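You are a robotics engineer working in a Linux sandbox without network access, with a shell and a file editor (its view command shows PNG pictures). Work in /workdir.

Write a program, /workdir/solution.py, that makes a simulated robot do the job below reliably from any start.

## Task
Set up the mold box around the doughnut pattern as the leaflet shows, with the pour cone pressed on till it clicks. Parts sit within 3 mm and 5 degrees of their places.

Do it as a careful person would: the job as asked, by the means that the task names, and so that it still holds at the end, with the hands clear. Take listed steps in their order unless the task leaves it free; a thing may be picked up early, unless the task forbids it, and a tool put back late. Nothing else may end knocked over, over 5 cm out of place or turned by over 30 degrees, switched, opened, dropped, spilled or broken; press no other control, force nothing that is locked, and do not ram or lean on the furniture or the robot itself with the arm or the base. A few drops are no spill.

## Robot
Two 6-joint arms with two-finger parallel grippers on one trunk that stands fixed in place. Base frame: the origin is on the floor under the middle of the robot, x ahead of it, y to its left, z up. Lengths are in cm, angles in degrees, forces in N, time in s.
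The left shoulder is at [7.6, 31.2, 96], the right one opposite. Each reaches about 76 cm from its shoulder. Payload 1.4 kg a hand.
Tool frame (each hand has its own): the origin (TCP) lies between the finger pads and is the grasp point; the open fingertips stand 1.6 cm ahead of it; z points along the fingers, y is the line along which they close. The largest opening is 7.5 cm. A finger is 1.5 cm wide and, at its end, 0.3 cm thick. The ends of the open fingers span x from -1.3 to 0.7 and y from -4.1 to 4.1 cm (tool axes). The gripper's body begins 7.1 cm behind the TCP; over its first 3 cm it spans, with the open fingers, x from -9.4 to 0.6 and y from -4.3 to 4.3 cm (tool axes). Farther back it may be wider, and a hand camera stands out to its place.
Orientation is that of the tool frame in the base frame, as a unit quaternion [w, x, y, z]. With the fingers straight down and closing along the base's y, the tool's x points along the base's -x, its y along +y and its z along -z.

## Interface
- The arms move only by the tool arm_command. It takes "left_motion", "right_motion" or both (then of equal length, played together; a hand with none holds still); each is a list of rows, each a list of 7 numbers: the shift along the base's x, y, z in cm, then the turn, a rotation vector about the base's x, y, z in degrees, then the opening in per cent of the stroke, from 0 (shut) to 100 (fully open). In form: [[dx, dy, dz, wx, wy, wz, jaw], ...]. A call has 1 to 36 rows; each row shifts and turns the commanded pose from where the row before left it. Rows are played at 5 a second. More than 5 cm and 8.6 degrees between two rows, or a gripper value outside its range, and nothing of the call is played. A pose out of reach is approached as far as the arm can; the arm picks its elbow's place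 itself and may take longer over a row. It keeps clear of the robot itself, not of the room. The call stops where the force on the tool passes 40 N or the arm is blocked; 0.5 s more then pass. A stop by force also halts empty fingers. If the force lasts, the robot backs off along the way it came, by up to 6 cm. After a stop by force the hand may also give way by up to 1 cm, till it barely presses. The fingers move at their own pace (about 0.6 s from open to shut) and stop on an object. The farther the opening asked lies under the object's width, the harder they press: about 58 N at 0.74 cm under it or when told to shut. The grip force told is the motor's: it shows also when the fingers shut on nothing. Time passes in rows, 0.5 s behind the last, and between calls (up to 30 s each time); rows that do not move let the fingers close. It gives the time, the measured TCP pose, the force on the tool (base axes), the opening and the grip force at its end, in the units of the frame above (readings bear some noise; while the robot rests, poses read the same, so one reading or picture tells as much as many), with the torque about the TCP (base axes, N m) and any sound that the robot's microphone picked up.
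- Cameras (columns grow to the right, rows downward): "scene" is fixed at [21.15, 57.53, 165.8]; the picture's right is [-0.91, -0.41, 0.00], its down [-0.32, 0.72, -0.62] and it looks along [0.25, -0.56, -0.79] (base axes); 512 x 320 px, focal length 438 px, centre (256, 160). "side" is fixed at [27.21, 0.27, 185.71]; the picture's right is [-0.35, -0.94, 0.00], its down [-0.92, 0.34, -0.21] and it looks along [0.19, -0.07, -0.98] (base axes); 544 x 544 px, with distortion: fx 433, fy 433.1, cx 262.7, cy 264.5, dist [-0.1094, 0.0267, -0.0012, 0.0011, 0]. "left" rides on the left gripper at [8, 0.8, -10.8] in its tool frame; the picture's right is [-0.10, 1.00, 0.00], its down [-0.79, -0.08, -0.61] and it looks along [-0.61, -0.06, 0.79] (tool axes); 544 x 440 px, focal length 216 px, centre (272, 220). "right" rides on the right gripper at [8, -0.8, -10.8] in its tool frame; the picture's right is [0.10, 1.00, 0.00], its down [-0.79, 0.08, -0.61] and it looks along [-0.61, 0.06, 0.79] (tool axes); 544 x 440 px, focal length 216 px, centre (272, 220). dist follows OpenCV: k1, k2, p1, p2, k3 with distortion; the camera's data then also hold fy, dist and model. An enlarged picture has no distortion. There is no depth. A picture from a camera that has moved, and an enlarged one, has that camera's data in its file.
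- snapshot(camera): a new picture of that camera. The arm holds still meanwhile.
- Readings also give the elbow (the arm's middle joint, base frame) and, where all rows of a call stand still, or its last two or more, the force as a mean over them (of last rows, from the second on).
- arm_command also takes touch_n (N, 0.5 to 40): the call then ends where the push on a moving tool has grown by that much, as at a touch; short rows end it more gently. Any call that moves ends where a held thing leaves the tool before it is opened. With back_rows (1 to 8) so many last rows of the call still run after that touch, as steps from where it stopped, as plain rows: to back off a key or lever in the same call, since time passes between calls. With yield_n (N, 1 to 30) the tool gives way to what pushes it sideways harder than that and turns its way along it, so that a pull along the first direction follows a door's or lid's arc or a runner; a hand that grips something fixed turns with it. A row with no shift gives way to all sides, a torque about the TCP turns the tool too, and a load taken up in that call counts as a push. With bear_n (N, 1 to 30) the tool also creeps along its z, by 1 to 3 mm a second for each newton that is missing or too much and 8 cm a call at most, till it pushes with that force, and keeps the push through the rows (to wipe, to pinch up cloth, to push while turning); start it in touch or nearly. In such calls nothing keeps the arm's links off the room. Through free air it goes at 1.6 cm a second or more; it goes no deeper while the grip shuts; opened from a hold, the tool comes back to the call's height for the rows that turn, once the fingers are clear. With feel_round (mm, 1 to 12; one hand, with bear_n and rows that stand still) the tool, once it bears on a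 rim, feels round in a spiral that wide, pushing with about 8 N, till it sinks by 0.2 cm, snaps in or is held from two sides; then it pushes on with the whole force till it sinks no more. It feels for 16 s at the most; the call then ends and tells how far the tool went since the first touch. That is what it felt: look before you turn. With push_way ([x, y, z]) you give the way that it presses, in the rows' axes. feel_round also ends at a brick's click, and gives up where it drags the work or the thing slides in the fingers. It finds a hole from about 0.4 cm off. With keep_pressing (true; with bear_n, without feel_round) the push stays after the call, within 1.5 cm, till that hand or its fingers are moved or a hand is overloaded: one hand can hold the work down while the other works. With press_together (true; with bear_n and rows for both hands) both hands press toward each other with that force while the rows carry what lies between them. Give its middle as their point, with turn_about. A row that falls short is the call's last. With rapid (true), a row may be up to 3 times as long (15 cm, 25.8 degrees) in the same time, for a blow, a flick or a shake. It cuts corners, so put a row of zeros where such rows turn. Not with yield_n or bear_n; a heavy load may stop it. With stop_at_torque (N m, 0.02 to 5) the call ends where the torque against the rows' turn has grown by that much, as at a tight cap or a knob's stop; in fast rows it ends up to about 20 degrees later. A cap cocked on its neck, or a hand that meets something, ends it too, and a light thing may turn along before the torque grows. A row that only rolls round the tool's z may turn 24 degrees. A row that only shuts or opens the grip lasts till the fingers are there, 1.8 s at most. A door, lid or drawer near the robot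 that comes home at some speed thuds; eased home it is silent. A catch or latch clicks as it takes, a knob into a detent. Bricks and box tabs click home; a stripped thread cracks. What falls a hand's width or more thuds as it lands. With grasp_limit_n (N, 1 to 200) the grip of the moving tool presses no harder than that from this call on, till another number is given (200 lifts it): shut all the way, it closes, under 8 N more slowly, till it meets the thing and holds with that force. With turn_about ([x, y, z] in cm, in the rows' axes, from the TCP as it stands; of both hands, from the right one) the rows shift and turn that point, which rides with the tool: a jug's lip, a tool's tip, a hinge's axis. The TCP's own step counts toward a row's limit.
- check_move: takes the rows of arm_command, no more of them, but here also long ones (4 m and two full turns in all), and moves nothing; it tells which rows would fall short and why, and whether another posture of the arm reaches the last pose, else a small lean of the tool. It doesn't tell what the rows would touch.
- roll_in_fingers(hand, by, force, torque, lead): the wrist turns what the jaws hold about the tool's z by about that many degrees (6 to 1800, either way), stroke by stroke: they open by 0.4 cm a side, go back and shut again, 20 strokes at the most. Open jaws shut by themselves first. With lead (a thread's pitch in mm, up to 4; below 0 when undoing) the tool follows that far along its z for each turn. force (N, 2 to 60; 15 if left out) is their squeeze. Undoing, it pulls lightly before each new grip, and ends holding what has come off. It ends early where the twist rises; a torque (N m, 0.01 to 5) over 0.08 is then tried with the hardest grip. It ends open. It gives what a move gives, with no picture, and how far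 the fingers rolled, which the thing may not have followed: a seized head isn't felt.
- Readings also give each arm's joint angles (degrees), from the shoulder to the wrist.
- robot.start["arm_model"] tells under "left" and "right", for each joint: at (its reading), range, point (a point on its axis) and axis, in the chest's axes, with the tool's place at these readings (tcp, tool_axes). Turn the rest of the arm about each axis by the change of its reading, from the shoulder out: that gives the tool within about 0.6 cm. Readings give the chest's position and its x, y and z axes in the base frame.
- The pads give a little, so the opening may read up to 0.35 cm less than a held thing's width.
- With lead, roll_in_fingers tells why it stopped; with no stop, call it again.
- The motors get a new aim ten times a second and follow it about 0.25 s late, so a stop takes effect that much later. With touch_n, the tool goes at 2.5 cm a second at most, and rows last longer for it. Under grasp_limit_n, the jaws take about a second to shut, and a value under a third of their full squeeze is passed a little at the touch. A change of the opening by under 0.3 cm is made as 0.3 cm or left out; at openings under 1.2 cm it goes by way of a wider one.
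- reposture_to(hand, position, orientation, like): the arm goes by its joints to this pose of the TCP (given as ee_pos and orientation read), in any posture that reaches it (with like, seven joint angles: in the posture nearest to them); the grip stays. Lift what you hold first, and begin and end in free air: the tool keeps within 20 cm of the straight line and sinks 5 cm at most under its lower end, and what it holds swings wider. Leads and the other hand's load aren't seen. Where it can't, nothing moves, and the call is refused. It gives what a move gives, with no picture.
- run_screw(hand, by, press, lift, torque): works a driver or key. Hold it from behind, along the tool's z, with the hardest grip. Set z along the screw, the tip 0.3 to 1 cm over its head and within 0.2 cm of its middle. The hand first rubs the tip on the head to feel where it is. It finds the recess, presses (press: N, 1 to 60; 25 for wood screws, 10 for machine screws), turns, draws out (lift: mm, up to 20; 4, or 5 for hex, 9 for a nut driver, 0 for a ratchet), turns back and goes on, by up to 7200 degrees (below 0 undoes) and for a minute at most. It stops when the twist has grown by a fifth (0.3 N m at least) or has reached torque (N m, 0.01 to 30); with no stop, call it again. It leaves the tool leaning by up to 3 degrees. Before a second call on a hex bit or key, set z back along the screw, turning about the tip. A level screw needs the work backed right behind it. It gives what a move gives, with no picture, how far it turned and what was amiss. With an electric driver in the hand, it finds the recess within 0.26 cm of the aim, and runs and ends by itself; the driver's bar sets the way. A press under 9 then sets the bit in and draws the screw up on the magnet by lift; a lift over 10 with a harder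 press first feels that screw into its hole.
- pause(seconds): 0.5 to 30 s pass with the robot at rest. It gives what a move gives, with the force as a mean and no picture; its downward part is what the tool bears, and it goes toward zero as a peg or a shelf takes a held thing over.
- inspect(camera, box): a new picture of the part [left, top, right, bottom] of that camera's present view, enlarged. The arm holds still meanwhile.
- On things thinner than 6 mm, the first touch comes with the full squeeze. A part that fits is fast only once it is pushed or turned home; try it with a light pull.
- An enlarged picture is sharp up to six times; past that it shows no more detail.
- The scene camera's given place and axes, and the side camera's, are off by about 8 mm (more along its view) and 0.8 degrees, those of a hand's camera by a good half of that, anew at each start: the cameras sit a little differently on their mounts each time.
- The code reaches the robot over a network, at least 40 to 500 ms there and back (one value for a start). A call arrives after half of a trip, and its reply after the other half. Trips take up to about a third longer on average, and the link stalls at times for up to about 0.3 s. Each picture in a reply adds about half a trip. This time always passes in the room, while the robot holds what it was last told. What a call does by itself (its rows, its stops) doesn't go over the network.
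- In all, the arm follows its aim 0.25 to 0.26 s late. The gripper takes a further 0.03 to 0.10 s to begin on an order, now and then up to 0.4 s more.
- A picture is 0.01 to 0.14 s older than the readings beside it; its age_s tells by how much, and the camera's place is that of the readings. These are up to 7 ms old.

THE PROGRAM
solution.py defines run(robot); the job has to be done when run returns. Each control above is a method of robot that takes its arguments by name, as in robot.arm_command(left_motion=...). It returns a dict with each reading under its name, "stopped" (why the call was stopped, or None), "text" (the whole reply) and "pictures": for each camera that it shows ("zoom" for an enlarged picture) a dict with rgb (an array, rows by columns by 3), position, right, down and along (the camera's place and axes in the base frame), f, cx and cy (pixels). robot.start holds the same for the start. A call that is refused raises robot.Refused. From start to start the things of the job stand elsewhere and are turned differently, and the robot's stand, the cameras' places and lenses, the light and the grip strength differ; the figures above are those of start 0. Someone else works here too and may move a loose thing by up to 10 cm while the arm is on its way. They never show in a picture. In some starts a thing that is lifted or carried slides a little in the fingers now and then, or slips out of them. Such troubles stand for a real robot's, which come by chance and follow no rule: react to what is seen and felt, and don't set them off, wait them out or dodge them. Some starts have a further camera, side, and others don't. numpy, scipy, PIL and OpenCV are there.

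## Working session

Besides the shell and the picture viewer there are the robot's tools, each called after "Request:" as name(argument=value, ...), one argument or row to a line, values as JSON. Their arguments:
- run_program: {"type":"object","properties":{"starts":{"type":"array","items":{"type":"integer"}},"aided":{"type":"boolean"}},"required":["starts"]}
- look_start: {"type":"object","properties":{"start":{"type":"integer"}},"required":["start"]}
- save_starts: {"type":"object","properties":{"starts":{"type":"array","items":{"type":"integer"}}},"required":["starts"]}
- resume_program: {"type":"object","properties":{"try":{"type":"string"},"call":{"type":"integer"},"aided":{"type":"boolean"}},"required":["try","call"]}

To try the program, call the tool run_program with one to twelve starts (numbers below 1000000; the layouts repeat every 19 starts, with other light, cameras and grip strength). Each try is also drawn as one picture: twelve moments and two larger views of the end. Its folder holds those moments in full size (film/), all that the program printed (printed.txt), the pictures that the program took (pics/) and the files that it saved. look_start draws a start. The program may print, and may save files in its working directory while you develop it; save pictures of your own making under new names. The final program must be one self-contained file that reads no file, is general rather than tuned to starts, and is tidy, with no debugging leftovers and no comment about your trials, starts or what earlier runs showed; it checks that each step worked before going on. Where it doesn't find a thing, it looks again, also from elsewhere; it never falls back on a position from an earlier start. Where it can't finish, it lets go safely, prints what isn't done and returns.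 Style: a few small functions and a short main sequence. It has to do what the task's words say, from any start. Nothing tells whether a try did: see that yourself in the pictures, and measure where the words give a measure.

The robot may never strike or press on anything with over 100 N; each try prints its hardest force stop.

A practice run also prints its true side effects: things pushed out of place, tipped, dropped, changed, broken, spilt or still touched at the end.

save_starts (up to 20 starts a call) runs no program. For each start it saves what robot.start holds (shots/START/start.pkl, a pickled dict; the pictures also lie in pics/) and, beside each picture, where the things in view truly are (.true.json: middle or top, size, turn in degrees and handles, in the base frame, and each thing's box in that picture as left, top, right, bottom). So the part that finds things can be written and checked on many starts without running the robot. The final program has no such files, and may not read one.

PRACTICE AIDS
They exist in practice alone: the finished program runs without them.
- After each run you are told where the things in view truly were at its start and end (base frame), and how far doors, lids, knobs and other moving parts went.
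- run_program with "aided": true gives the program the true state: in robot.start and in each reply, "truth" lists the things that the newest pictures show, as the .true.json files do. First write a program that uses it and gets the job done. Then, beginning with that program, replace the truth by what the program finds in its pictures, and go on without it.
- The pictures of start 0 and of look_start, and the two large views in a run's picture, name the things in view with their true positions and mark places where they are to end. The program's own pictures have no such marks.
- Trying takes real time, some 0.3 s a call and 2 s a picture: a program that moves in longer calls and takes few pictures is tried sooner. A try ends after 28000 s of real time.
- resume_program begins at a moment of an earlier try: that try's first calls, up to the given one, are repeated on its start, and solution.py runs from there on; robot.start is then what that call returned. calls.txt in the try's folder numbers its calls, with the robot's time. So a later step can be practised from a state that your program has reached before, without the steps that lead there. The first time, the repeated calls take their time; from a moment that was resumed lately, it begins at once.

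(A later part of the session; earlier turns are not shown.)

```bash
cd /workdir/dev; ls; wc -l src/*.py; cat build.sh; cat m12.py; cat m1.py; cat m2.py
```

```text
base.py
blob.py
build.sh
cal.pkl
ck.sh
debug.py
ed.py
kin.py
lib0.py
log0.pkl
m1.py
m10.py
m11.py
m12.py
m2.py
m3.py
m4.py
m5.py
m6.py
m7.py
m8.py
m9.py
m_survey.py
off.py
p1.py
rep.py
sol.py
sol_old.py
src
src_ctx4
stats.py
t1.py
t10.py
t11.py
t12.py
t13.py
t14.py
t15.py
t16.py
t17.py
t18.py
t19.py
t2.py
t20.py
t21.py
t22.py
t23.py
t24.py
t25.py
t26.py
t27.py
t28.py
t29.py
t3.py
t30.py
t31.py
t32.py
t33.py
t34.py
t4.py
t5.py
t6.py
t7.py
t8.py
t9.py
vis0.py
   90 src/10_geometry.py
  126 src/20_shapes.py
  219 src/30_vision.py
  230 src/40_arm.py
  222 src/50_finding.py
  159 src/60_planning.py
  194 src/70_bench.py
  280 src/80_handling.py
   42 src/90_main.py
 1562 total
#!/bin/bash
# usage: build.sh [extra files appended for development]
cd /workdir/dev; cat src/*.py "$@" > /workdir/solution.py; cat src/*.py > sol.py; python3 -m py_compile /workdir/solution.py
_adv2=advance; FAKE=[1]
def advance(b,kind):
    if FAKE and kind=='doughnut':
        FAKE.pop()
        for t in b.loose:
            if t.kind=='doughnut' and tilt_of(t.pose)<90: t.pose=t.pose@pose(Z*1.8,Y*180)
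    if kind=='cone': raise SystemExit
    _adv2(b,kind)
_advance=advance
def advance(b,kind):
    checkpoint(b,'%d'%b.arms[0].robot.n)
    try: _advance(b,kind)
    except Trouble as e:
        print('#%d'%b.arms[0].robot.n,end=' '); log('TROUBLE',b.arms[0].robot.n,e); checkpoint(b,'t%d'%b.arms[0].robot.n); raise
_survey=Bench.survey; SKIP=[]
def survey(b):
    if SKIP: SKIP.pop(); return
    DBG['surveys']=DBG.get('surveys',0)+1
    if DBG['surveys']>DBG.get('max',4): raise SystemExit
    if b.surveys: checkpoint(b,'s%d'%b.arms[0].robot.n)
    _survey(b); log('survey',len(b.loose),len(b.mounted),[(t.kind,t.middle.round(1),round(tilt_of(t.pose))) for t in b.loose if 1<tilt_of(t.pose)<179])
Bench.survey=survey
_Bench=Bench; _run=run
def run(robot):
    global Bench
    robot=Proxy(robot)
    if 'BLOBS' in globals():
        import base64
        def gap(item):
            d=pickle.loads(base64.b64decode(item[1])); return sum(norm(a['reading'][:3,3]-robot.start[a['side']+'_ee_pos']) for a in d['arms'])
        BLOBNAME,BLOB=min(BLOBS,key=gap)
        b,x=restore(robot,BLOB); Bench=lambda r:b
        if not BLOBNAME.startswith(('t','s')): SKIP.append(1)
    try: _run(robot)
    except SystemExit: print('dev stop')
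def showplan(p):
    if p.cost>99: return 'NONE'
    return f"{p.arm.side[0]}{p.cost:.1f} t{180-tilt_of(p.grip):.0f} a{p.grip[0,3]:.0f} h{yaw_of(p.start@p.grip@pose(turn=Y*180)):.0f}>{yaw_of(p.goal@p.grip@pose(turn=Y*180)):.0f} {p.start[:2,3].round(0)}>{p.goal[:2,3].round(0)}"+(' L%.0f'%tilt_of(p.last) if tilt_of(p.last)>1 else '')+('' if p.stages else ' RELAY')
_choose=choose
def choose(b,kind):
    r=_choose(b,kind); log('#%d'%b.arms[0].robot.n,kind,showplan(r[1])); return r
_enter=enter
def enter(arm,seat,stages):
    r=_enter(arm,seat,stages); o=offset_from(arm,seat); k=arm.held.kind
    if True: log('  entered',o,(abs(o)<STARTED[k]).all())
    return r
_let_go=let_go
def let_go(arm):
    if arm.held: log('  letgo z %.2f'%arm.load[0].place[2])
    _let_go(arm)
_sighting=sighting
def sighting(b,arm,part,spread):
    r=_sighting(b,arm,part,spread); log('  seated' if spread[0]<.3 else '  seen',None if r is None else ((r.middle-part.middle).round(2),'%.2f'%r.support)); return r
_align=Bench.align
def align(b,arm,picture,doubt=0.3):
    t=arm.tool; r=_align(b,arm,picture,doubt)
    import sys; who=sys._getframe(1).f_code.co_name
    if who!='sighting' or not r: log('    align',who,doubt,r and change(t,arm.tool).round(1))
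    return r
Bench.align=align
```

```bash
cd /workdir/dev; cat src/70_bench.py src/80_handling.py src/90_main.py
```

```text
# ---------------------------------------------------------------- the bench

VIEWS = [([40, 8, 99], -5, 18), ([44, 6, 97], -25, 28), ([46, 16, 97], -70, 25),
         ([43, 24, 101], 0, 30), ([40, 36, 102], -20, 12), ([35, 24, 101], 0, 3)]
DETOURS = [((0, 0, 0), 0), ((0, 0, 0), 0), ((7, 2, -3), -12), ((-3, -4, 0), 12)]
PARKING = ([29, 41, 101], -55, 15)
LOOKS = {"post": ("post", (0.5, 3.5, 6.5), 0.4, 0.55),   # colour, the heights at which it shows on a
         "cone": ("cone", (2, 3.4), 0.7, 0.77),          # standing part, radius, and the merit that
         "doughnut": ("icing", (1.4,), 1.5, 0.55),       # sets the part apart from other things
         "panel": ("panel", (), 1.5, 0.5)}


def mirrored(arm, view):
    """A view, given for the left arm, as a tool pose of either arm."""
    (x, y, z), heading, tilt = view
    side = np.sign(arm.base[1])
    return tool_pose([x, y * side, z], heading * side, tilt)


class Bench:
    """What is known of the things on the table. The plate, as last surveyed, fixes the frame."""

    def __init__(self, robot):
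        self.arms = [Arm(robot, side) for side in ("left", "right")]
        self.surveys = 0
        self.plate = Thing("plate", pose(Z * TABLE))
        self.rack = Thing("rack", pose(Z * TABLE))
        self.loose = [Thing("panel", self.rack.pose @ slot) for slot in RACK_SLOTS]   # parts to be set
        self.mounted = []                    # parts in their seats
        self.clutter = []                    # other things to keep clear of
        self.vacated = []                    # places on the table that parts were taken from
        self.tried = []                      # arms and grips that have not brought this step home

    def things(self, but=None):
        everything = [Thing("pin", self.plate.pose), self.rack, *self.mounted, *self.loose, *self.clutter]
        return [thing for thing in everything if thing is not but]

    def obstacles(self, but=None):
        return self.things(but) + [Thing("slab", self.plate.pose)]

    def screens(self, but=None):
        """The things that may hide others in a picture."""
        return [thing for thing in self.things(but) if thing.kind != "clutter"]

    def free_seats(self, kind):
        """The seats of a kind that are still empty, farthest first."""
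        free = [seat for seat in self.plate.pose @ seats(kind) if not any(
            part.kind == kind and norm(part.place - seat[:3, 3]) < 1 for part in self.mounted)]
        return sorted(free, key=lambda seat: -seat[0, 3])

    def park(self, arm):
        if norm(change(arm.tool, mirrored(arm, PARKING))) > 8:
            arm.trim = np.eye(4)
            arm.travel(mirrored(arm, PARKING))

    def partner(self, arm):
        return self.arms[self.arms[0] is arm]

    def sight(self, arm, picture):
        """Uses a picture from afar to calibrate the arm against the plate."""
        shift = None
        if arm.sightings:
            shift = self.locate(picture, [0.5] * 3 + [1.5] * 3, 12, picture.camera)
        elif seen := find_plate(picture, self.plate, self.mounted):
            arm.grey = table_grey(picture, seen)
            arm.see_fingertips(picture)
            if not self.partner(arm).sightings:
                flat = pose([*seen.place[:2], TABLE + PLATE_TOP], Z * yaw_of(seen.pose))
                self.plate, *self.mounted = (thing.moved(flat @ inv(self.plate.pose))
                                             for thing in [self.plate, *self.mounted])
            shift = self.plate.pose @ inv(seen.pose)
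        if shift is not None:
            arm.sightings.append((arm.reading, shift @ picture.camera))
            arm.calibrate()

    def views(self, arm):
        """Poses to look from: high over the table, then, once the plate is known, low before it.

        The high ones differ from survey to survey, so that nothing stays hidden.
        """
        shift, turn = DETOURS[self.surveys % len(DETOURS)]
        for place, heading, tilt in VIEWS:
            view = mirrored(arm, (np.add(place, shift), heading + turn, tilt))
            yield view if arm.slack(view) > 0 else mirrored(arm, (place, heading, tilt))
        if arm.sightings:
            way = self.plate.place - arm.base
            for swing, tilt in ((-30, 40), (30, 25)):
                view = tool_pose(self.plate.place - 5 * way / norm(way) + 12 * Z,
                                 np.degrees(np.arctan2(way[1], way[0])) + swing, tilt)
                if arm.slack(view) > 0:
                    yield view

    def survey(self):
        """Looks the table over with both hands and finds the parts that are still to be set."""
        pictures = []
        for arm in self.arms:
            arm.trim, arm.sightings = np.eye(4), []
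        for arm in self.arms:
            self.park(self.partner(arm))
            arm.jaw, looks = STROKE, []
            for view in self.views(arm):
                arm.travel(view)
                arm.settle(view)
                picture = arm.look()
                looks.append((picture.data, arm.reading))
                self.sight(arm, picture)
            pictures += [arm.picture(*look) for look in looks]
        self.surveys += 1
        if min(len(arm.sightings) for arm in self.arms) < 3:
            raise Trouble("the base plate was not found")
        racked = [part for part in self.loose if part.kind == "panel" and tilt_of(part.pose) < 1]
        self.loose, self.clutter = [], []
        if racked:
            self.find_rack(pictures, racked)
        for kind in LOOKS:
            self.find_parts(pictures, kind)
        self.clutter = detect_clutter(pictures, self.obstacles())

    def find_rack(self, pictures, panels):
        """Finds the rack by the row of panels that it should still hold."""
        row = pose(np.mean([panel.place for panel in panels], 0), Z * yaw_of(self.rack.pose))
        shape = [Solid(apply(inv(row), panel.corners())) for panel in panels]
        known = [thing for thing in self.screens() if thing is not self.rack]
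        rated = [confirm(Thing("panels", pose([x, y, row[2, 3]], Z * yaw_of(row)), shape),
                         pictures, known, 1.25, range(-80, 90, 20))
                 for x, y in blobs(pictures, "panel", (3, 5.5), 3, known, 5)]
        rated = [confirm(Thing("panels", found.pose @ pose(Y * RACK_PITCH * k), shape), pictures, known, 0.5)
                 for _, found in sorted(rated, key=lambda pair: -pair[0])[:2] for k in (-1, 0, 1)]
        merit, found = max(rated, key=lambda pair: pair[0], default=(0, None))
        if merit > 0.45:
            self.rack = self.rack.moved(found.pose @ inv(row))
            self.loose += [panel.moved(found.pose @ inv(row)) for panel in panels]

    def find_parts(self, pictures, kind):
        """Finds the parts of a kind that are not accounted for, standing or fallen."""
        missing = len(self.free_seats(kind)) - sum(part.kind == kind for part in self.loose)
        if missing <= 0:
            return
        colour, heights, size, enough = LOOKS[kind]
        known, rated = self.screens(), []
        if kind != "panel":
            rated += [confirm(Thing(kind, pose([x, y, TABLE])), pictures, known, 0.5 + size / 4,
                              (0, 30, 60) if kind == "post" else (0,))
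                      for x, y in blobs(pictures, colour, heights, size, known, 3 * missing + 2)]
        if sum(merit > 0.75 for merit, _ in rated) < missing or kind == "cone":
            rated += [confirm(Thing(kind, raised(seat, lift)), pictures, known, 0.3)
                      for seat in self.free_seats(kind)
                      for lift in (np.arange(0, 5.5, 0.7) if kind == "panel" else (0,))]
            places = [(x, y, TABLE + height) for height in (1, 3.2)
                      for x, y in blobs(pictures, kind, (height,), size + 0.4, known, missing + 3)]
            places += [apply(seat, Z * 1.3 * HEIGHT[kind]) for seat in self.free_seats(kind)]
            guesses = [hunt(kind, np.array(place), pictures, known) for place in places]
            guesses += [polished(guess, pictures, known) for guess in guesses]
            rated += [confirm(rested(guess, self.level(guess)), pictures, known) for guess in guesses]
        if kind == "doughnut":
            rated = [(merit, oriented(part, pictures, known)) for merit, part in rated
                     if ring_match(kind, part, 2.4, 0, pictures, known) > 0.75]
        for merit, part in sorted(rated, key=lambda pair: -pair[0]):
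            taken = [other for other in self.loose + self.mounted if other.kind == kind]
            if merit > enough and missing and all(other.distance(part.middle) > 0.6 for other in taken):
                homes = [Thing(kind, seat) for seat in self.free_seats(kind) if kind != "cone"]
                homes = [home for home in homes if norm(home.middle - part.middle) < 0.5
                         and part.pose[2, 2] > 0.98]
                self.mounted += homes
                self.loose += [] if homes else [part]
                missing -= 1

    def level(self, part):
        """The height over the table of what a part most likely rests on."""
        below = [*part.middle[:2], TABLE + 0.5]
        if self.rack.distance(below) < 0:
            return RACK_FLOOR if part.kind == "panel" and abs(part.pose[2, 2]) > 0.9 else RACK_TOP
        return PLATE_TOP * (Thing("slab", self.plate.pose).distance(below) < 0)

    def locate(self, picture, spread, span, pivot):
        """How the camera's believed pose must move for the plate and its parts to fit the picture."""
        riders = [part for part in self.mounted if part.kind != "doughnut"]
        hiding = [thing for thing in self.screens() if thing not in riders] + picture.hand \
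            + [part for arm in self.arms for part in arm.load]
        seen = fit(picture, self.plate, spread, hiding, span, pivot, riders)
        if seen.support > (0.7 if riders else 0.8) and seen.count > 50:
            return self.plate.pose @ inv(seen.pose)
        return None

    def align(self, arm, picture, doubt=0.3):
        """Uses a picture from near the plate to trim the arm's idea of where its hand is."""
        span = max(8, 4 * doubt * picture.focal / norm(picture.eye - self.plate.place))
        shift = self.locate(picture, [doubt] * 3 + [2.5 * doubt] * 3, span, arm.tool)
        if shift is not None:
            arm.trim, picture.camera = shift @ arm.trim, shift @ picture.camera
            picture.hand = arm.fingers()
        return shift is not None


# ---------------------------------------------------------------- choosing and taking parts

SQUEEZE = {"doughnut": 5, "cone": 200, "post": 200, "panel": 200}
PUSH = {"doughnut": 2, "cone": 4, "post": 4, "panel": 1.5}
STARTED = {"doughnut": (0.55, 0.55, 1.6), "cone": (0.5, 0.5, 0.75),      # offsets from the seat of a
           "post": (0.5, 0.5, 0.9), "panel": (0.8, 0.5, 5.2)}            # part that has found its way in
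ASIDES = [(0, 0), (0.2, 0.1), (0, 0), (-0.2, -0.1), (0.2, -0.2), (-0.2, 0.2),
          (0.4, 0.2), (-0.4, -0.2), (0, 0)]
RESTS = {"doughnut": [(0 * Y, [0])],             # ways to rest on the table: a turn, and yaws for it
         "cone": [(0 * Y, [0]), (78.7 * Y, range(0, 360, 45))],
         "post": [(0 * Y, [-20, 20]), (90 * Y, range(0, 180, 30))],
         "panel": [(90 * X, range(0, 180, 45))]}
TIPPING = {"doughnut": 105, "cone": 115}         # tilts from which an upturned part is tipped over


def all_holds(bench, kind, rough=False):
    return [(arm, cost + 1.5 * sum(arm is used and norm(change(grip, old)) < 8
                                   for used, old in bench.tried), grip)
            for arm in bench.arms for cost, grip in grips(kind, rough)]


def choose(bench, kind):
    """The part for the farthest free seat, picked so that the rest can be set too, and its plan."""
    parts, holds = [part for part in bench.loose if part.kind == kind], all_holds(bench, kind)
    if not parts:
        raise Trouble("no %s was found" % kind)
    takings = [stances(holds, kind, part.pose, STRAIGHT, bench.obstacles(part)) for part in parts]
    settings = [stances(holds, kind, seat, entries(kind), bench.obstacles())
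                for seat in bench.free_seats(kind)]
    plans = [[best_transfer(holds, taking, setting) for taking in takings] for setting in settings]
    first = min(itertools.permutations(range(len(parts))), key=lambda order: sum(
        min(25 - 2 * turn, row[k].cost) for turn, (row, k) in enumerate(zip(plans, order))))[0]
    part, plan = parts[first], plans[0][first]
    if plan.cost > min(stance[0] for stance in settings[0]) + 4:
        plan = min([plan, *relays(bench, part, holds, settings[0])], key=lambda each: each.cost)
    if plan.cost == np.inf:
        raise Trouble("the %s is out of reach" % kind)
    return part, plan


def upturned(part):
    return tilt_of(part.pose) > TIPPING.get(part.kind, 180) - 5 and part.kind in TIPPING


def on_table(part):
    return raised(part.pose, TABLE - part.corners()[:, 2].min())


def resting_places(bench, part):
    """Poses in which a part can be left in the rack or on bare table."""
    rests = [(TIPPING[part.kind] * Y, range(0, 360, 30))] if upturned(part) else RESTS[part.kind]
    spots = [on_table(Thing(part.kind, pose([x, y, 0], Z * yaw) @ pose(turn=turn)
                            @ pose(-Z * HEIGHT[part.kind] / 2)))
             for x, y in bench.vacated + [part.middle[:2]] for turn, yaws in rests for yaw in yaws]
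    spots += [bench.rack.pose @ slot for slot in RACK_SLOTS if part.kind == "panel"]
    return [spot for spot in spots
            if clearance(apply(raised(spot, 2), surface(part.shape, 0.5)), bench.obstacles(part)) > 0.6]


def relays(bench, part, holds, settings):
    """Plans to shift a part to a resting place from which it can go to its seat."""
    kind, obstacles = part.kind, bench.obstacles(part)
    rough = all_holds(bench, kind, rough=True)
    skews = (0, 8, -8) if kind in ("post", "panel") else (0,)
    if kind == "post" and 45 < tilt_of(part.pose) < 135:
        skews = (0, 15, -15, 30, -30, 45, -45, 58, -58)
    takings = stances(rough, kind, part.pose, STRAIGHT, obstacles, skews)
    rough, takings = ([each for each, taking in zip(table, takings) if taking[0] < np.inf]
                      for table in (rough, takings))
    for spot in resting_places(bench, part) if rough else []:
        plan = best_transfer(rough, takings, stances(rough, kind, spot, STRAIGHT, obstacles))
        if plan.cost < np.inf:
            onward = best_transfer(holds, stances(holds, kind, spot, STRAIGHT, obstacles), settings)
            yield plan._replace(cost=plan.cost + 1 + min(onward.cost, 12))


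def sighting(bench, arm, part, spread):
    """A part as the hand's camera shows it from where it is now, or None."""
    picture = arm.look()
    bench.align(arm, picture)
    hiding = bench.screens(part) + picture.hand + [Thing("slab", raised(bench.plate.pose, -0.2))]
    seen = best_fit(arm.zoom(picture, part.corners(), 35), part, spread, hiding, pose(part.middle))
    return seen if seen.support > 0.45 else None


def approach(bench, arm, part, grip):
    """Brings the open fingers around a part, measuring it anew on the way."""
    tool, narrow = part.pose @ grip, width(Thing(part.kind, inv(grip)))
    rise = (part.corners() - apply(tool, 1.6 * Z)) @ (backed(tool, 1) - tool)[:3, 3]
    arm.trim = np.eye(4)
    arm.jaw = min(STROKE, narrow + 2 * max(np.arange(0.9, 1.8, 0.2), key=lambda margin: min(
        margin, clearance(apply(tool, hand_points(narrow + 2 * margin)), bench.obstacles(part)) + 0.3)))
    arm.travel(backed(tool, rise.max() + 2.5))
    for _ in range(2):
        seen = sighting(bench, arm, part, [0.6, 0.6, 0.5, 1.2, 1.2, 8])
        if seen is None:
            bench.loose.remove(part)
            raise Trouble("the %s is not where it was" % part.kind)
        arm.trim = raised(arm.trim, part.middle[2] - seen.middle[2])
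        part.pose = slid(part, seen).pose
        arm.settle(backed(part.pose @ grip, rise.max() + 1.5), 0.2)
    arm.move(part.pose @ grip, pace=1.0)
    arm.shiver([part.pose @ grip] * 8, 0.5, fade=True)


def take(bench, part, plan):
    """Picks a part up."""
    arm, grip, reach = plan.arm, plan.grip, inv(part.pose) @ plan.start @ plan.grip
    bench.park(bench.partner(arm))
    approach(bench, arm, part, reach)
    miss = change(np.eye(4), inv(arm.tool) @ part.pose @ reach)
    if norm(miss[:3]) > 1.2:
        raise Trouble("the fingers did not get to the %s" % part.kind)
    held = Thing(part.kind, changed(np.eye(4), miss * [1, 0, 1, 0, 1, 0]) @ inv(grip))
    bench.loose.remove(part)
    arm.grip(0, SQUEEZE[part.kind])
    if not 0.6 * width(held) < arm.gap < width(held) + (0.3 if plan.stages else 0.6):
        raise Trouble("the grasp missed the %s" % part.kind)
    bench.vacated.append(part.middle[:2])
    arm.held = held
    arm.move(backed(arm.tool, 2.5), pace=0.8)


def see_held(arm, picture):
    """Measures how the part lies in the fingers, where it may have slid or swung."""
    guess, fits = arm.load[0], []
    zoom = arm.zoom(picture, guess.corners(), 35)
    for swing in (0, 10, -10, 22, -22):
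        swung = guess.moved(arm.tool @ pose(turn=Y * swing) @ inv(arm.tool))
        fits.append(best_fit(zoom, swung, [0.5, 0.05, 0.5, 0.3, 5, 0.3], picture.hand, arm.tool))
        if fits[-1].support > 0.72:
            break
    seen = max(fits, key=lambda found: found.support - 0.05 * (found is not fits[0]))
    if seen.support > 0.5:
        arm.held.pose = inv(arm.tool) @ seen.pose


# ---------------------------------------------------------------- setting parts

def offset_from(arm, frame):
    return apply(inv(frame), arm.load[0].place)


def take_aim(bench, arm, frame):
    """Holds the part at a pose, and measures the plate and the part from there."""
    arm.move(arm.carrying(frame))
    arm.settle(arm.carrying(frame), 0.15)
    picture = arm.look()
    bench.align(arm, picture, 0.12) or bench.align(arm, picture, 0.4)
    see_held(arm, picture)


def enter(arm, seat, stages):
    """Leads the held part through the stages; gives the last one in the base frame."""
    stages = [(rows, seat @ frame, seat[:3, :3] @ push) for rows, frame, push in stages]
    arm.move(arm.carrying(stages[0][1]))
    arm.settle(arm.carrying(stages[0][1]))
    arm.guide(*stages, size=0.4)
    return stages[-1]


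def lower(arm, stage, goal, force):
    """Lowers the held part from a stage to a pose, step by step; tells whether it has followed."""
    for frame in between(stage[1], goal, int(norm(change(stage[1], goal)[:3]) / 1.3) + 1):
        arm.guide(stage, stage := (7, frame, -Z * force))
        if arm.load[0].place[2] > frame[2, 3] + 0.7:
            return False
    return True


def click_home(arm, seat):
    """Presses the cone down, harder each time, till it clicks."""
    for force in (10, 15, 20, 26, 32, 38):
        if not arm.clicked:
            arm.guide((0, seat, -Z * (force - 6)), (4, seat, -Z * force), size=0.2)
    return arm.clicked


def let_go(arm):
    """Eases off, opens the fingers and draws the hand clear."""
    arm.shiver([arm.tool] * 5, 0.3, fade=True)
    arm.held = None
    arm.grip(min(STROKE, arm.gap + 1.5))
    arm.move(backed(arm.tool, 4), pace=1.0)


def roll_over(arm, spot):
    """Rolls the doughnut on its rim, so that it swings between the fingers till its icing is on top."""
    way = -spot[:3, 2] * [1, 1, 0]
    arm.guide((0, spot, -2 * Z), (5, spot, -4 * Z), (20, pose(3.5 * way - 0.6 * Z) @ spot, way - 4 * Z))


def put_down(bench, arm, spot):
    """Leaves the held part at a resting place."""
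    part = Thing(arm.held.kind, spot)
    arm.travel(arm.carrying(raised(spot, 3)))
    take_aim(bench, arm, raised(spot, 2))
    arm.settle(arm.carrying(raised(spot, 2)))
    lower(arm, (0, raised(spot, 2), 0 * Z), spot, 2)
    if upturned(part) and part.kind == "doughnut":
        roll_over(arm, spot)
    let_go(arm)
    if upturned(part):
        bench.survey()
    else:
        bench.loose.append(part)


def send_home(arm, seat, stage, last):
    """Takes the held part from the last stage of its entry on down; tells whether it has got there."""
    kind = arm.held.kind
    if (np.abs(offset_from(arm, seat)) > STARTED[kind]).any():
        return False
    down = lower(arm, stage, seat @ last, PUSH[kind])
    if kind == "panel":                          # half way in, it drops the rest when it is let go
        return down or offset_from(arm, seat)[2] < HEIGHT[kind] / 2
    return down and (kind != "cone" or click_home(arm, seat))


def set_in(bench, arm, seat, stages, last):
    """Brings the held part into its seat and lets go of it; each new attempt is a little aside."""
    above, signs = raised(seat @ stages[0][1], 1.3), np.zeros(3)
    arm.travel(raised(arm.carrying(above), 2) @ pose(-3 * Z))
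    picture = arm.look()
    if not (bench.align(arm, picture) or bench.align(arm, picture, 0.9)):
        raise Trouble("the base plate is not where it was")
    for aside in ASIDES:
        take_aim(bench, arm, above)
        arm.clicked = False
        stage = enter(arm, seat @ pose(signs * [*aside, 0]), stages)
        signs = signs if signs.any() else -np.sign(offset_from(arm, seat))
        if send_home(arm, seat, stage, last):
            return let_go(arm)
        arm.move(raised(arm.tool, max(1.2, above[2, 3] - arm.load[0].place[2] - 1)), pace=0.5)
    raise Trouble("the %s did not go in" % arm.held.kind)


def check_seated(bench, arm, part):
    """Looks whether a part has stayed in its seat. For the cone, the click has told."""
    if part.kind != "cone":
        seen = sighting(bench, arm, part, [0.25, 0.25, 0.5, 0.7, 0.7, 1])
        if seen is None or norm(seen.middle - part.middle) > 0.45:
            raise Trouble("the %s is not in its seat" % part.kind)


def advance(bench, kind):
    """Moves one part of a kind to its seat, or at least to where it can be taken better."""
    part, plan = choose(bench, kind)
    bench.tried.append((plan.arm, plan.grip))
    take(bench, part, plan)
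    if plan.stages:
        set_in(bench, plan.arm, plan.goal, plan.stages, plan.last)
        check_seated(bench, plan.arm, Thing(kind, plan.goal))
        bench.mounted.append(Thing(kind, plan.goal))
        bench.tried = []
    else:
        put_down(bench, plan.arm, plan.goal)


def put_back(bench, arm):
    """Leaves the held part at the handiest resting place."""
    part, hold = arm.load[0], [(arm, 0, inv(arm.held.pose))]
    arm.move(raised(arm.tool, 2), pace=0.6)
    rated = [stances(hold, part.kind, spot, STRAIGHT, bench.obstacles())[0]
             for spot in resting_places(bench, part)]
    cost, spot, *_ = min(rated, key=lambda stance: stance[0], default=(np.inf, None))
    if cost == np.inf:
        raise Trouble("there is no place to leave the %s" % part.kind)
    put_down(bench, arm, spot)


def withdraw(bench, arm):
    """Sets down whatever is still in the fingers, right below them, and parks the arm."""
    for part in arm.load:
        lower(arm, (0, part.pose, 0 * Z), on_table(part), 1)
    if arm.jaw == 0:
        let_go(arm)
    bench.park(arm)


# ---------------------------------------------------------------- the job

ROUNDS = 10                      # how often to look afresh after a setback
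ATTEMPTS = 8                     # how often to pick parts up for one seat


def worked(step, *arguments):
    """Runs a step and tells whether it went through."""
    try:
        step(*arguments)
    except Trouble as trouble:
        print("Setback: %s." % trouble)
        return False
    return True


def assemble(bench):
    """Looks what is there and sets the remaining parts in the leaflet's order."""
    bench.survey()
    for kind in HEIGHT:
        while bench.free_seats(kind):
            if len(bench.tried) >= ATTEMPTS:
                raise Trouble("the %s could not be set" % kind)
            advance(bench, kind)


def clear_hands(bench):
    for arm in sorted(bench.arms, key=lambda arm: arm.tool[2, 3]):
        if arm.held:
            worked(put_back, bench, arm)
        worked(withdraw, bench, arm) or worked(withdraw, bench, arm)


def run(robot):
    bench = Bench(robot)
    for _ in range(ROUNDS):
        done = worked(assemble, bench)
        clear_hands(bench)
        if done or len(bench.tried) >= ATTEMPTS:
            break
    left = ["%d x %s" % (len(bench.free_seats(kind)), kind) for kind in HEIGHT if bench.free_seats(kind)]
    print("Not done. Still to be set: %s." % ", ".join(left) if left else "The mold box is set up.")
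```

Request:
resume_program(
  try="043_start72",
  call=85,
)

```text
start 72: the program ran to its end; ended at 1257 s after 346 calls; force stops 1, the hardest at 40 N; side effects: none; picture: runs/052_start72/film.png
truly, at the start (base frame, cm): doughnut pattern middle [55.5, -23.9, 74.9], turned 28.0 degrees; corner post middle [67.5, 9.5, 77.5], turned 147.0 degrees; corner post middle [48.3, -11.1, 77.5], turned 7.0 degrees; corner post middle [34.7, -10.6, 77.5], turned 40.0 degrees; corner post middle [47.8, -4.2, 77.5], turned 97.0 degrees; mold panel middle [55.2, 38.3, 77.3], turned -36.0 degrees; mold panel middle [53.1, 35.4, 77.3], turned -36.0 degrees; mold panel middle [51.0, 32.5, 77.3], turned -36.0 degrees; mold panel middle [48.9, 29.6, 77.3], turned -36.0 degrees; pour cone middle [68.8, -12.4, 75.8], turned -64.0 degrees; letter a block middle [41.8, -31.0, 75.6], turned -90.0 degrees; display sign middle [49.8, 66.2, 83.5], turned 180.0 degrees; letter m block middle [50.3, -31.0, 75.6], turned -90.0 degrees; letter c block middle [41.8, -38.5, 75.6], turned -90.0 degrees; mold base middle [52.8, 10.5, 76.5], turned -90.0 degrees; sign rest middle [49.8, 66.5, 75.0], turned -90.0 degrees
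truly, at the end (base frame, cm): doughnut pattern middle [52.7, -8.0, 74.9], turned 50.0 degrees; corner post middle [67.5, 9.5, 77.5], turned 147.0 degrees; corner post middle [50.7, -13.1, 75.0], turned -140.0 degrees; corner post middle [34.7, -10.6, 77.5], turned 40.0 degrees; corner post middle [47.6, -3.9, 77.5], turned 103.0 degrees; mold panel middle [55.2, 38.3, 77.3], turned -36.0 degrees; mold panel middle [53.1, 35.4, 77.3], turned -36.0 degrees; mold panel middle [51.0, 32.5, 77.3], turned -36.0 degrees; mold panel middle [48.9, 29.6, 77.3], turned -36.0 degrees; pour cone middle [68.8, -12.4, 75.8], turned -64.0 degrees; letter m block middle [50.3, -31.0, 75.6], turned -90.0 degrees; letter a block middle [41.8, -31.0, 75.6], turned -90.0 degrees; mold base middle [52.8, 10.5, 76.5], turned -90.0 degrees; brass thumb nut middle [58.8, -36.0, 74.7], turned 180.0 degrees; letter t block middle [50.3, -38.5, 75.6], turned -90.0 degrees; letter c block middle [41.8, -38.5, 75.6], turned -90.0 degrees
#156 Setback: the right arm was stopped on its way.
#332 Setback: the doughnut slipped out of the fingers.
dev stop
```

```bash
cd /workdir; cat runs/052_start72/log.txt | tail -40; ls runs/052_start72 runs/052_start72/film
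```

```text
survey 10 0 [('doughnut', array([50.1, -6.6, 75.2]), 171)]
#155 doughnut r17.3 t140 a1 h74>-90 [50. -7.]>[ 55. -24.] RELAY
TROUBLE 156 the right arm was stopped on its way
survey 10 0 []
#225 doughnut r17.2 t145 a-1 h-91>0 [51. -7.]>[ 55. -23.] RELAY
  seen (array([-0.09, -0.11,  0.06]), '0.99')
  seen (array([ 0.  , -0.01,  0.08]), '0.99')
    align take_aim 0.12 False
    align take_aim 0.4 False
  letgo z 76.64
survey 10 0 []
#320 doughnut r17.7 t140 a1 h2>106 [ 57. -23.]>[50. -6.] RELAY
    align sighting 0.3 False
  seen (array([-0.57, -0.24,  0.07]), '1.00')
    align sighting 0.3 False
  seen (array([-0.02, -0.04,  0.09]), '0.97')
TROUBLE 332 the doughnut slipped out of the fingers
survey 10 0 []
#404 doughnut r17.7 t150 a0 h13>-90 [ 57. -23.]>[50. -8.] RELAY
    align sighting 0.3 False
  seen (array([-0.36, -0.25, -0.36]), '0.99')
    align sighting 0.3 False
  seen (array([-0.02, -0.04,  0.06]), '0.97')
    align take_aim 0.12 False
    align take_aim 0.4 [0.4 0.4 0.4 0.3 0.3 0. ]
  letgo z 77.39
runs/052_start72:
calls.txt
ck_155.pkl
ck_225.pkl
ck_320.pkl
ck_404.pkl
ck_s157.pkl
ck_s249.pkl
ck_s336.pkl
ck_s85.pkl
ck_t156.pkl
ck_t332.pkl
film
film.png
fits
log.txt
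pics
printed.txt
replies.txt
sends.pkl
solution.py

runs/052_start72/film:
00_0s.png
01_44s.png
02_84s.png
03_115s.png
04_165s.png
05_261s.png
06_373s.png
07_546s.png
08_757s.png
09_887s.png
10_1060s.png
11_1257s.png
```

View /workdir/runs/052_start72/film.png

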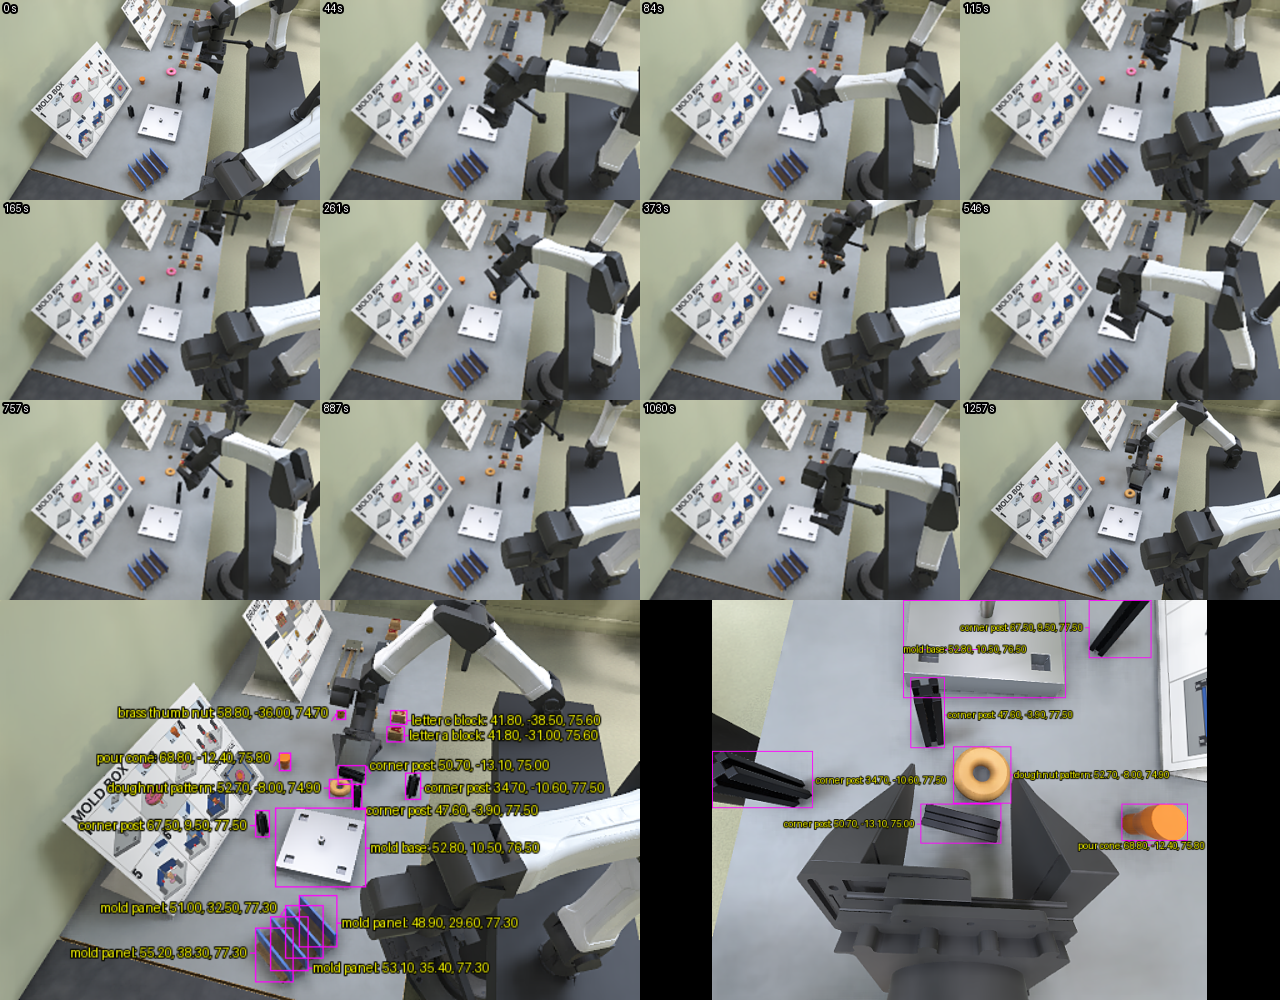

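```bash
cd /workdir/dev; cat rep.py; python3 rep.py 052_start72 152 158 right; python3 rep.py 052_start72 236 252 right; python3 rep.py 052_start72 326 336 right; python3 rep.py 052_start72 415 432 right
```

```text
import re,sys
t=open(f'/workdir/runs/{sys.argv[1]}/replies.txt').read().split('--- '); lo,hi=int(sys.argv[2]),int(sys.argv[3]); S=sys.argv[4] if len(sys.argv)>4 else 'right'
for b in t[1:]:
    n=int(b.split()[0])
    g=lambda k:re.search(k+r': (.*)',b).group(1)
    if lo<=n<=hi: print(n,g('clock'),g(S+'_ee_pos'),g(S+'_finger_gap'),g(S+'_gripper_force'),g(S+'_ft_force'),' '.join(l for l in b.split('\n')[1:] if not l.startswith(('left','right','chest','clock')))[:150])
152 421.1 [48.77, 7.7, 90.43] 7.5 0.1 [0.4, 0.2, -0.3] 
153 424.5 [48.82, 7.77, 90.9] 7.5 0.1 [1.6, 0.5, 1.5] 
154 427.9 [48.74, 7.7, 90.6] 7.5 0.0 [-1.5, -1.9, -1.3] 
156 462.0 [49.72, -6.96, 82.95] 7.5 0.0 [3.1, 1.0, -1.4] stops so far: 1, the hardest at 40 N stopped in row 17 (right hand): the force on the tool passed its limit at 40 N (the readings are from after the s
157 467.0 [27.51, -40.93, 102.04] 7.5 0.2 [-0.3, -0.2, -1.0] stops so far: 1, the hardest at 40 N 
158 471.6 [27.52, -40.94, 102.06] 7.5 0.1 [1.3, -0.1, -0.7] stops so far: 1, the hardest at 40 N 
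236 696.5 [49.99, -7.28, 79.12] 5.42 6.9 [3.0, -0.2, -1.8] stops so far: 1, the hardest at 40 N 
237 702.5 [52.96, -23.59, 80.72] 5.42 7.1 [-0.7, 0.1, 2.0] stops so far: 1, the hardest at 40 N 
238 703.6 [53.0, -23.52, 79.69] 5.42 7.0 [-0.3, -0.4, 1.2] stops so far: 1, the hardest at 40 N 
239 707.0 [52.92, -23.68, 79.53] 5.42 6.5 [-2.4, -0.5, -0.4] stops so far: 1, the hardest at 40 N 
240 710.4 [53.13, -23.78, 79.61] 5.42 6.9 [2.1, 0.6, -0.5] stops so far: 1, the hardest at 40 N 
243 714.2 [53.24, -23.77, 79.7] 5.42 7.1 [0.1, 0.9, -1.1] stops so far: 1, the hardest at 40 N 
244 716.6 [52.84, -23.76, 78.5] 5.42 6.8 [0.3, 0.0, 0.2] stops so far: 1, the hardest at 40 N 
245 719.0 [52.89, -23.79, 77.56] 5.42 7.4 [-0.1, -0.4, 0.5] stops so far: 1, the hardest at 40 N 
246 725.0 [50.35, -23.61, 77.23] 5.42 6.9 [1.0, -0.6, 3.9] stops so far: 1, the hardest at 40 N 
247 727.0 [50.53, -23.63, 77.39] 5.42 6.6 [-1.4, -0.6, 0.5] stops so far: 1, the hardest at 40 N 
248 728.2 [50.54, -23.65, 77.4] 6.92 0.0 [-0.3, -0.6, -0.8] stops so far: 1, the hardest at 40 N 
249 730.0 [50.68, -23.61, 81.56] 6.92 0.1 [0.9, -0.5, -1.9] stops so far: 1, the hardest at 40 N 
250 734.9 [27.45, -41.04, 100.93] 6.92 0.0 [0.3, 0.8, -1.3] stops so far: 1, the hardest at 40 N 
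251 739.9 [27.47, -41.05, 100.96] 6.92 0.0 [0.5, -0.7, -0.7] stops so far: 1, the hardest at 40 N 
252 743.3 [27.47, -41.05, 100.97] 6.92 0.0 [1.0, 0.1, 0.6] stops so far: 1, the hardest at 40 N 
328 966.6 [55.46, -23.59, 78.79] 7.5 0.0 [-0.6, -0.2, 0.1] stops so far: 1, the hardest at 40 N 
329 968.1 [55.47, -23.63, 76.0] 7.5 0.0 [-2.6, -0.7, 1.3] stops so far: 1, the hardest at 40 N 
330 970.7 [55.46, -23.64, 75.96] 7.5 0.1 [-0.6, -0.1, -0.9] stops so far: 1, the hardest at 40 N 
331 972.9 [55.55, -23.65, 76.03] 5.54 8.3 [-0.8, -0.3, 0.0] stops so far: 1, the hardest at 40 N 
332 974.6 [55.57, -23.63, 78.47] 4.45 0.0 [0.5, 0.1, -0.6] stops so far: 1, the hardest at 40 N stopped in row 5 (right hand): the held thing left the tool; the commanded pose is now the measured one 
333 976.6 [55.82, -23.64, 78.52] 1.46 0.0 [-1.3, 0.2, 0.8] stops so far: 1, the hardest at 40 N 
334 977.9 [55.77, -23.58, 78.48] 2.95 0.1 [-0.5, 0.5, 0.2] stops so far: 1, the hardest at 40 N 
335 979.5 [55.88, -23.6, 82.33] 2.95 0.1 [-0.6, 0.0, -3.0] stops so far: 1, the hardest at 40 N 
336 984.1 [27.59, -40.86, 100.8] 2.95 0.0 [1.5, -0.6, 0.5] stops so far: 1, the hardest at 40 N 
415 1212.7 [55.45, -23.59, 78.32] 5.5 4.0 [-0.8, -0.9, -1.5] stops so far: 1, the hardest at 40 N 
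416 1218.8 [50.52, -7.45, 82.46] 5.51 4.4 [-0.6, -0.9, 11.1] stops so far: 1, the hardest at 40 N 
417 1219.8 [50.44, -7.02, 82.54] 5.51 4.7 [-2.7, -1.0, 16.5] stops so far: 1, the hardest at 40 N 
418 1223.2 [50.49, -6.85, 82.63] 5.51 4.6 [1.6, 0.1, 15.4] stops so far: 1, the hardest at 40 N 
419 1226.6 [50.38, -6.82, 82.57] 5.51 4.7 [0.4, -0.1, 17.8] stops so far: 1, the hardest at 40 N 
420 1230.0 [49.92, -6.81, 82.46] 5.51 5.0 [-1.3, 1.1, 18.1] stops so far: 1, the hardest at 40 N 
423 1234.1 [49.86, -8.74, 77.73] 5.5 4.4 [-1.2, 0.2, -0.9] stops so far: 1, the hardest at 40 N 
424 1237.5 [50.11, -8.51, 78.21] 5.5 4.1 [-0.8, 0.0, 0.0] stops so far: 1, the hardest at 40 N 
425 1240.9 [50.34, -8.5, 78.66] 5.5 4.1 [0.0, 0.8, 0.0] stops so far: 1, the hardest at 40 N 
426 1243.3 [50.23, -8.53, 77.7] 5.5 3.8 [1.8, 0.4, 0.5] stops so far: 1, the hardest at 40 N 
427 1245.7 [50.4, -8.15, 77.48] 5.45 6.1 [-3.3, -1.0, 5.7] stops so far: 1, the hardest at 40 N 
428 1251.7 [50.56, -11.28, 77.36] 5.46 5.9 [-2.7, 5.1, 10.2] stops so far: 1, the hardest at 40 N 
429 1253.7 [50.63, -11.12, 77.69] 5.46 5.7 [2.3, 0.4, 3.2] stops so far: 1, the hardest at 40 N 
430 1254.9 [50.5, -11.11, 77.71] 6.96 0.1 [-3.7, 0.1, 3.6] stops so far: 1, the hardest at 40 N 
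431 1256.8 [50.37, -11.03, 81.61] 6.96 0.0 [0.3, 0.8, -1.1] stops so far: 1, the hardest at 40 N 
```

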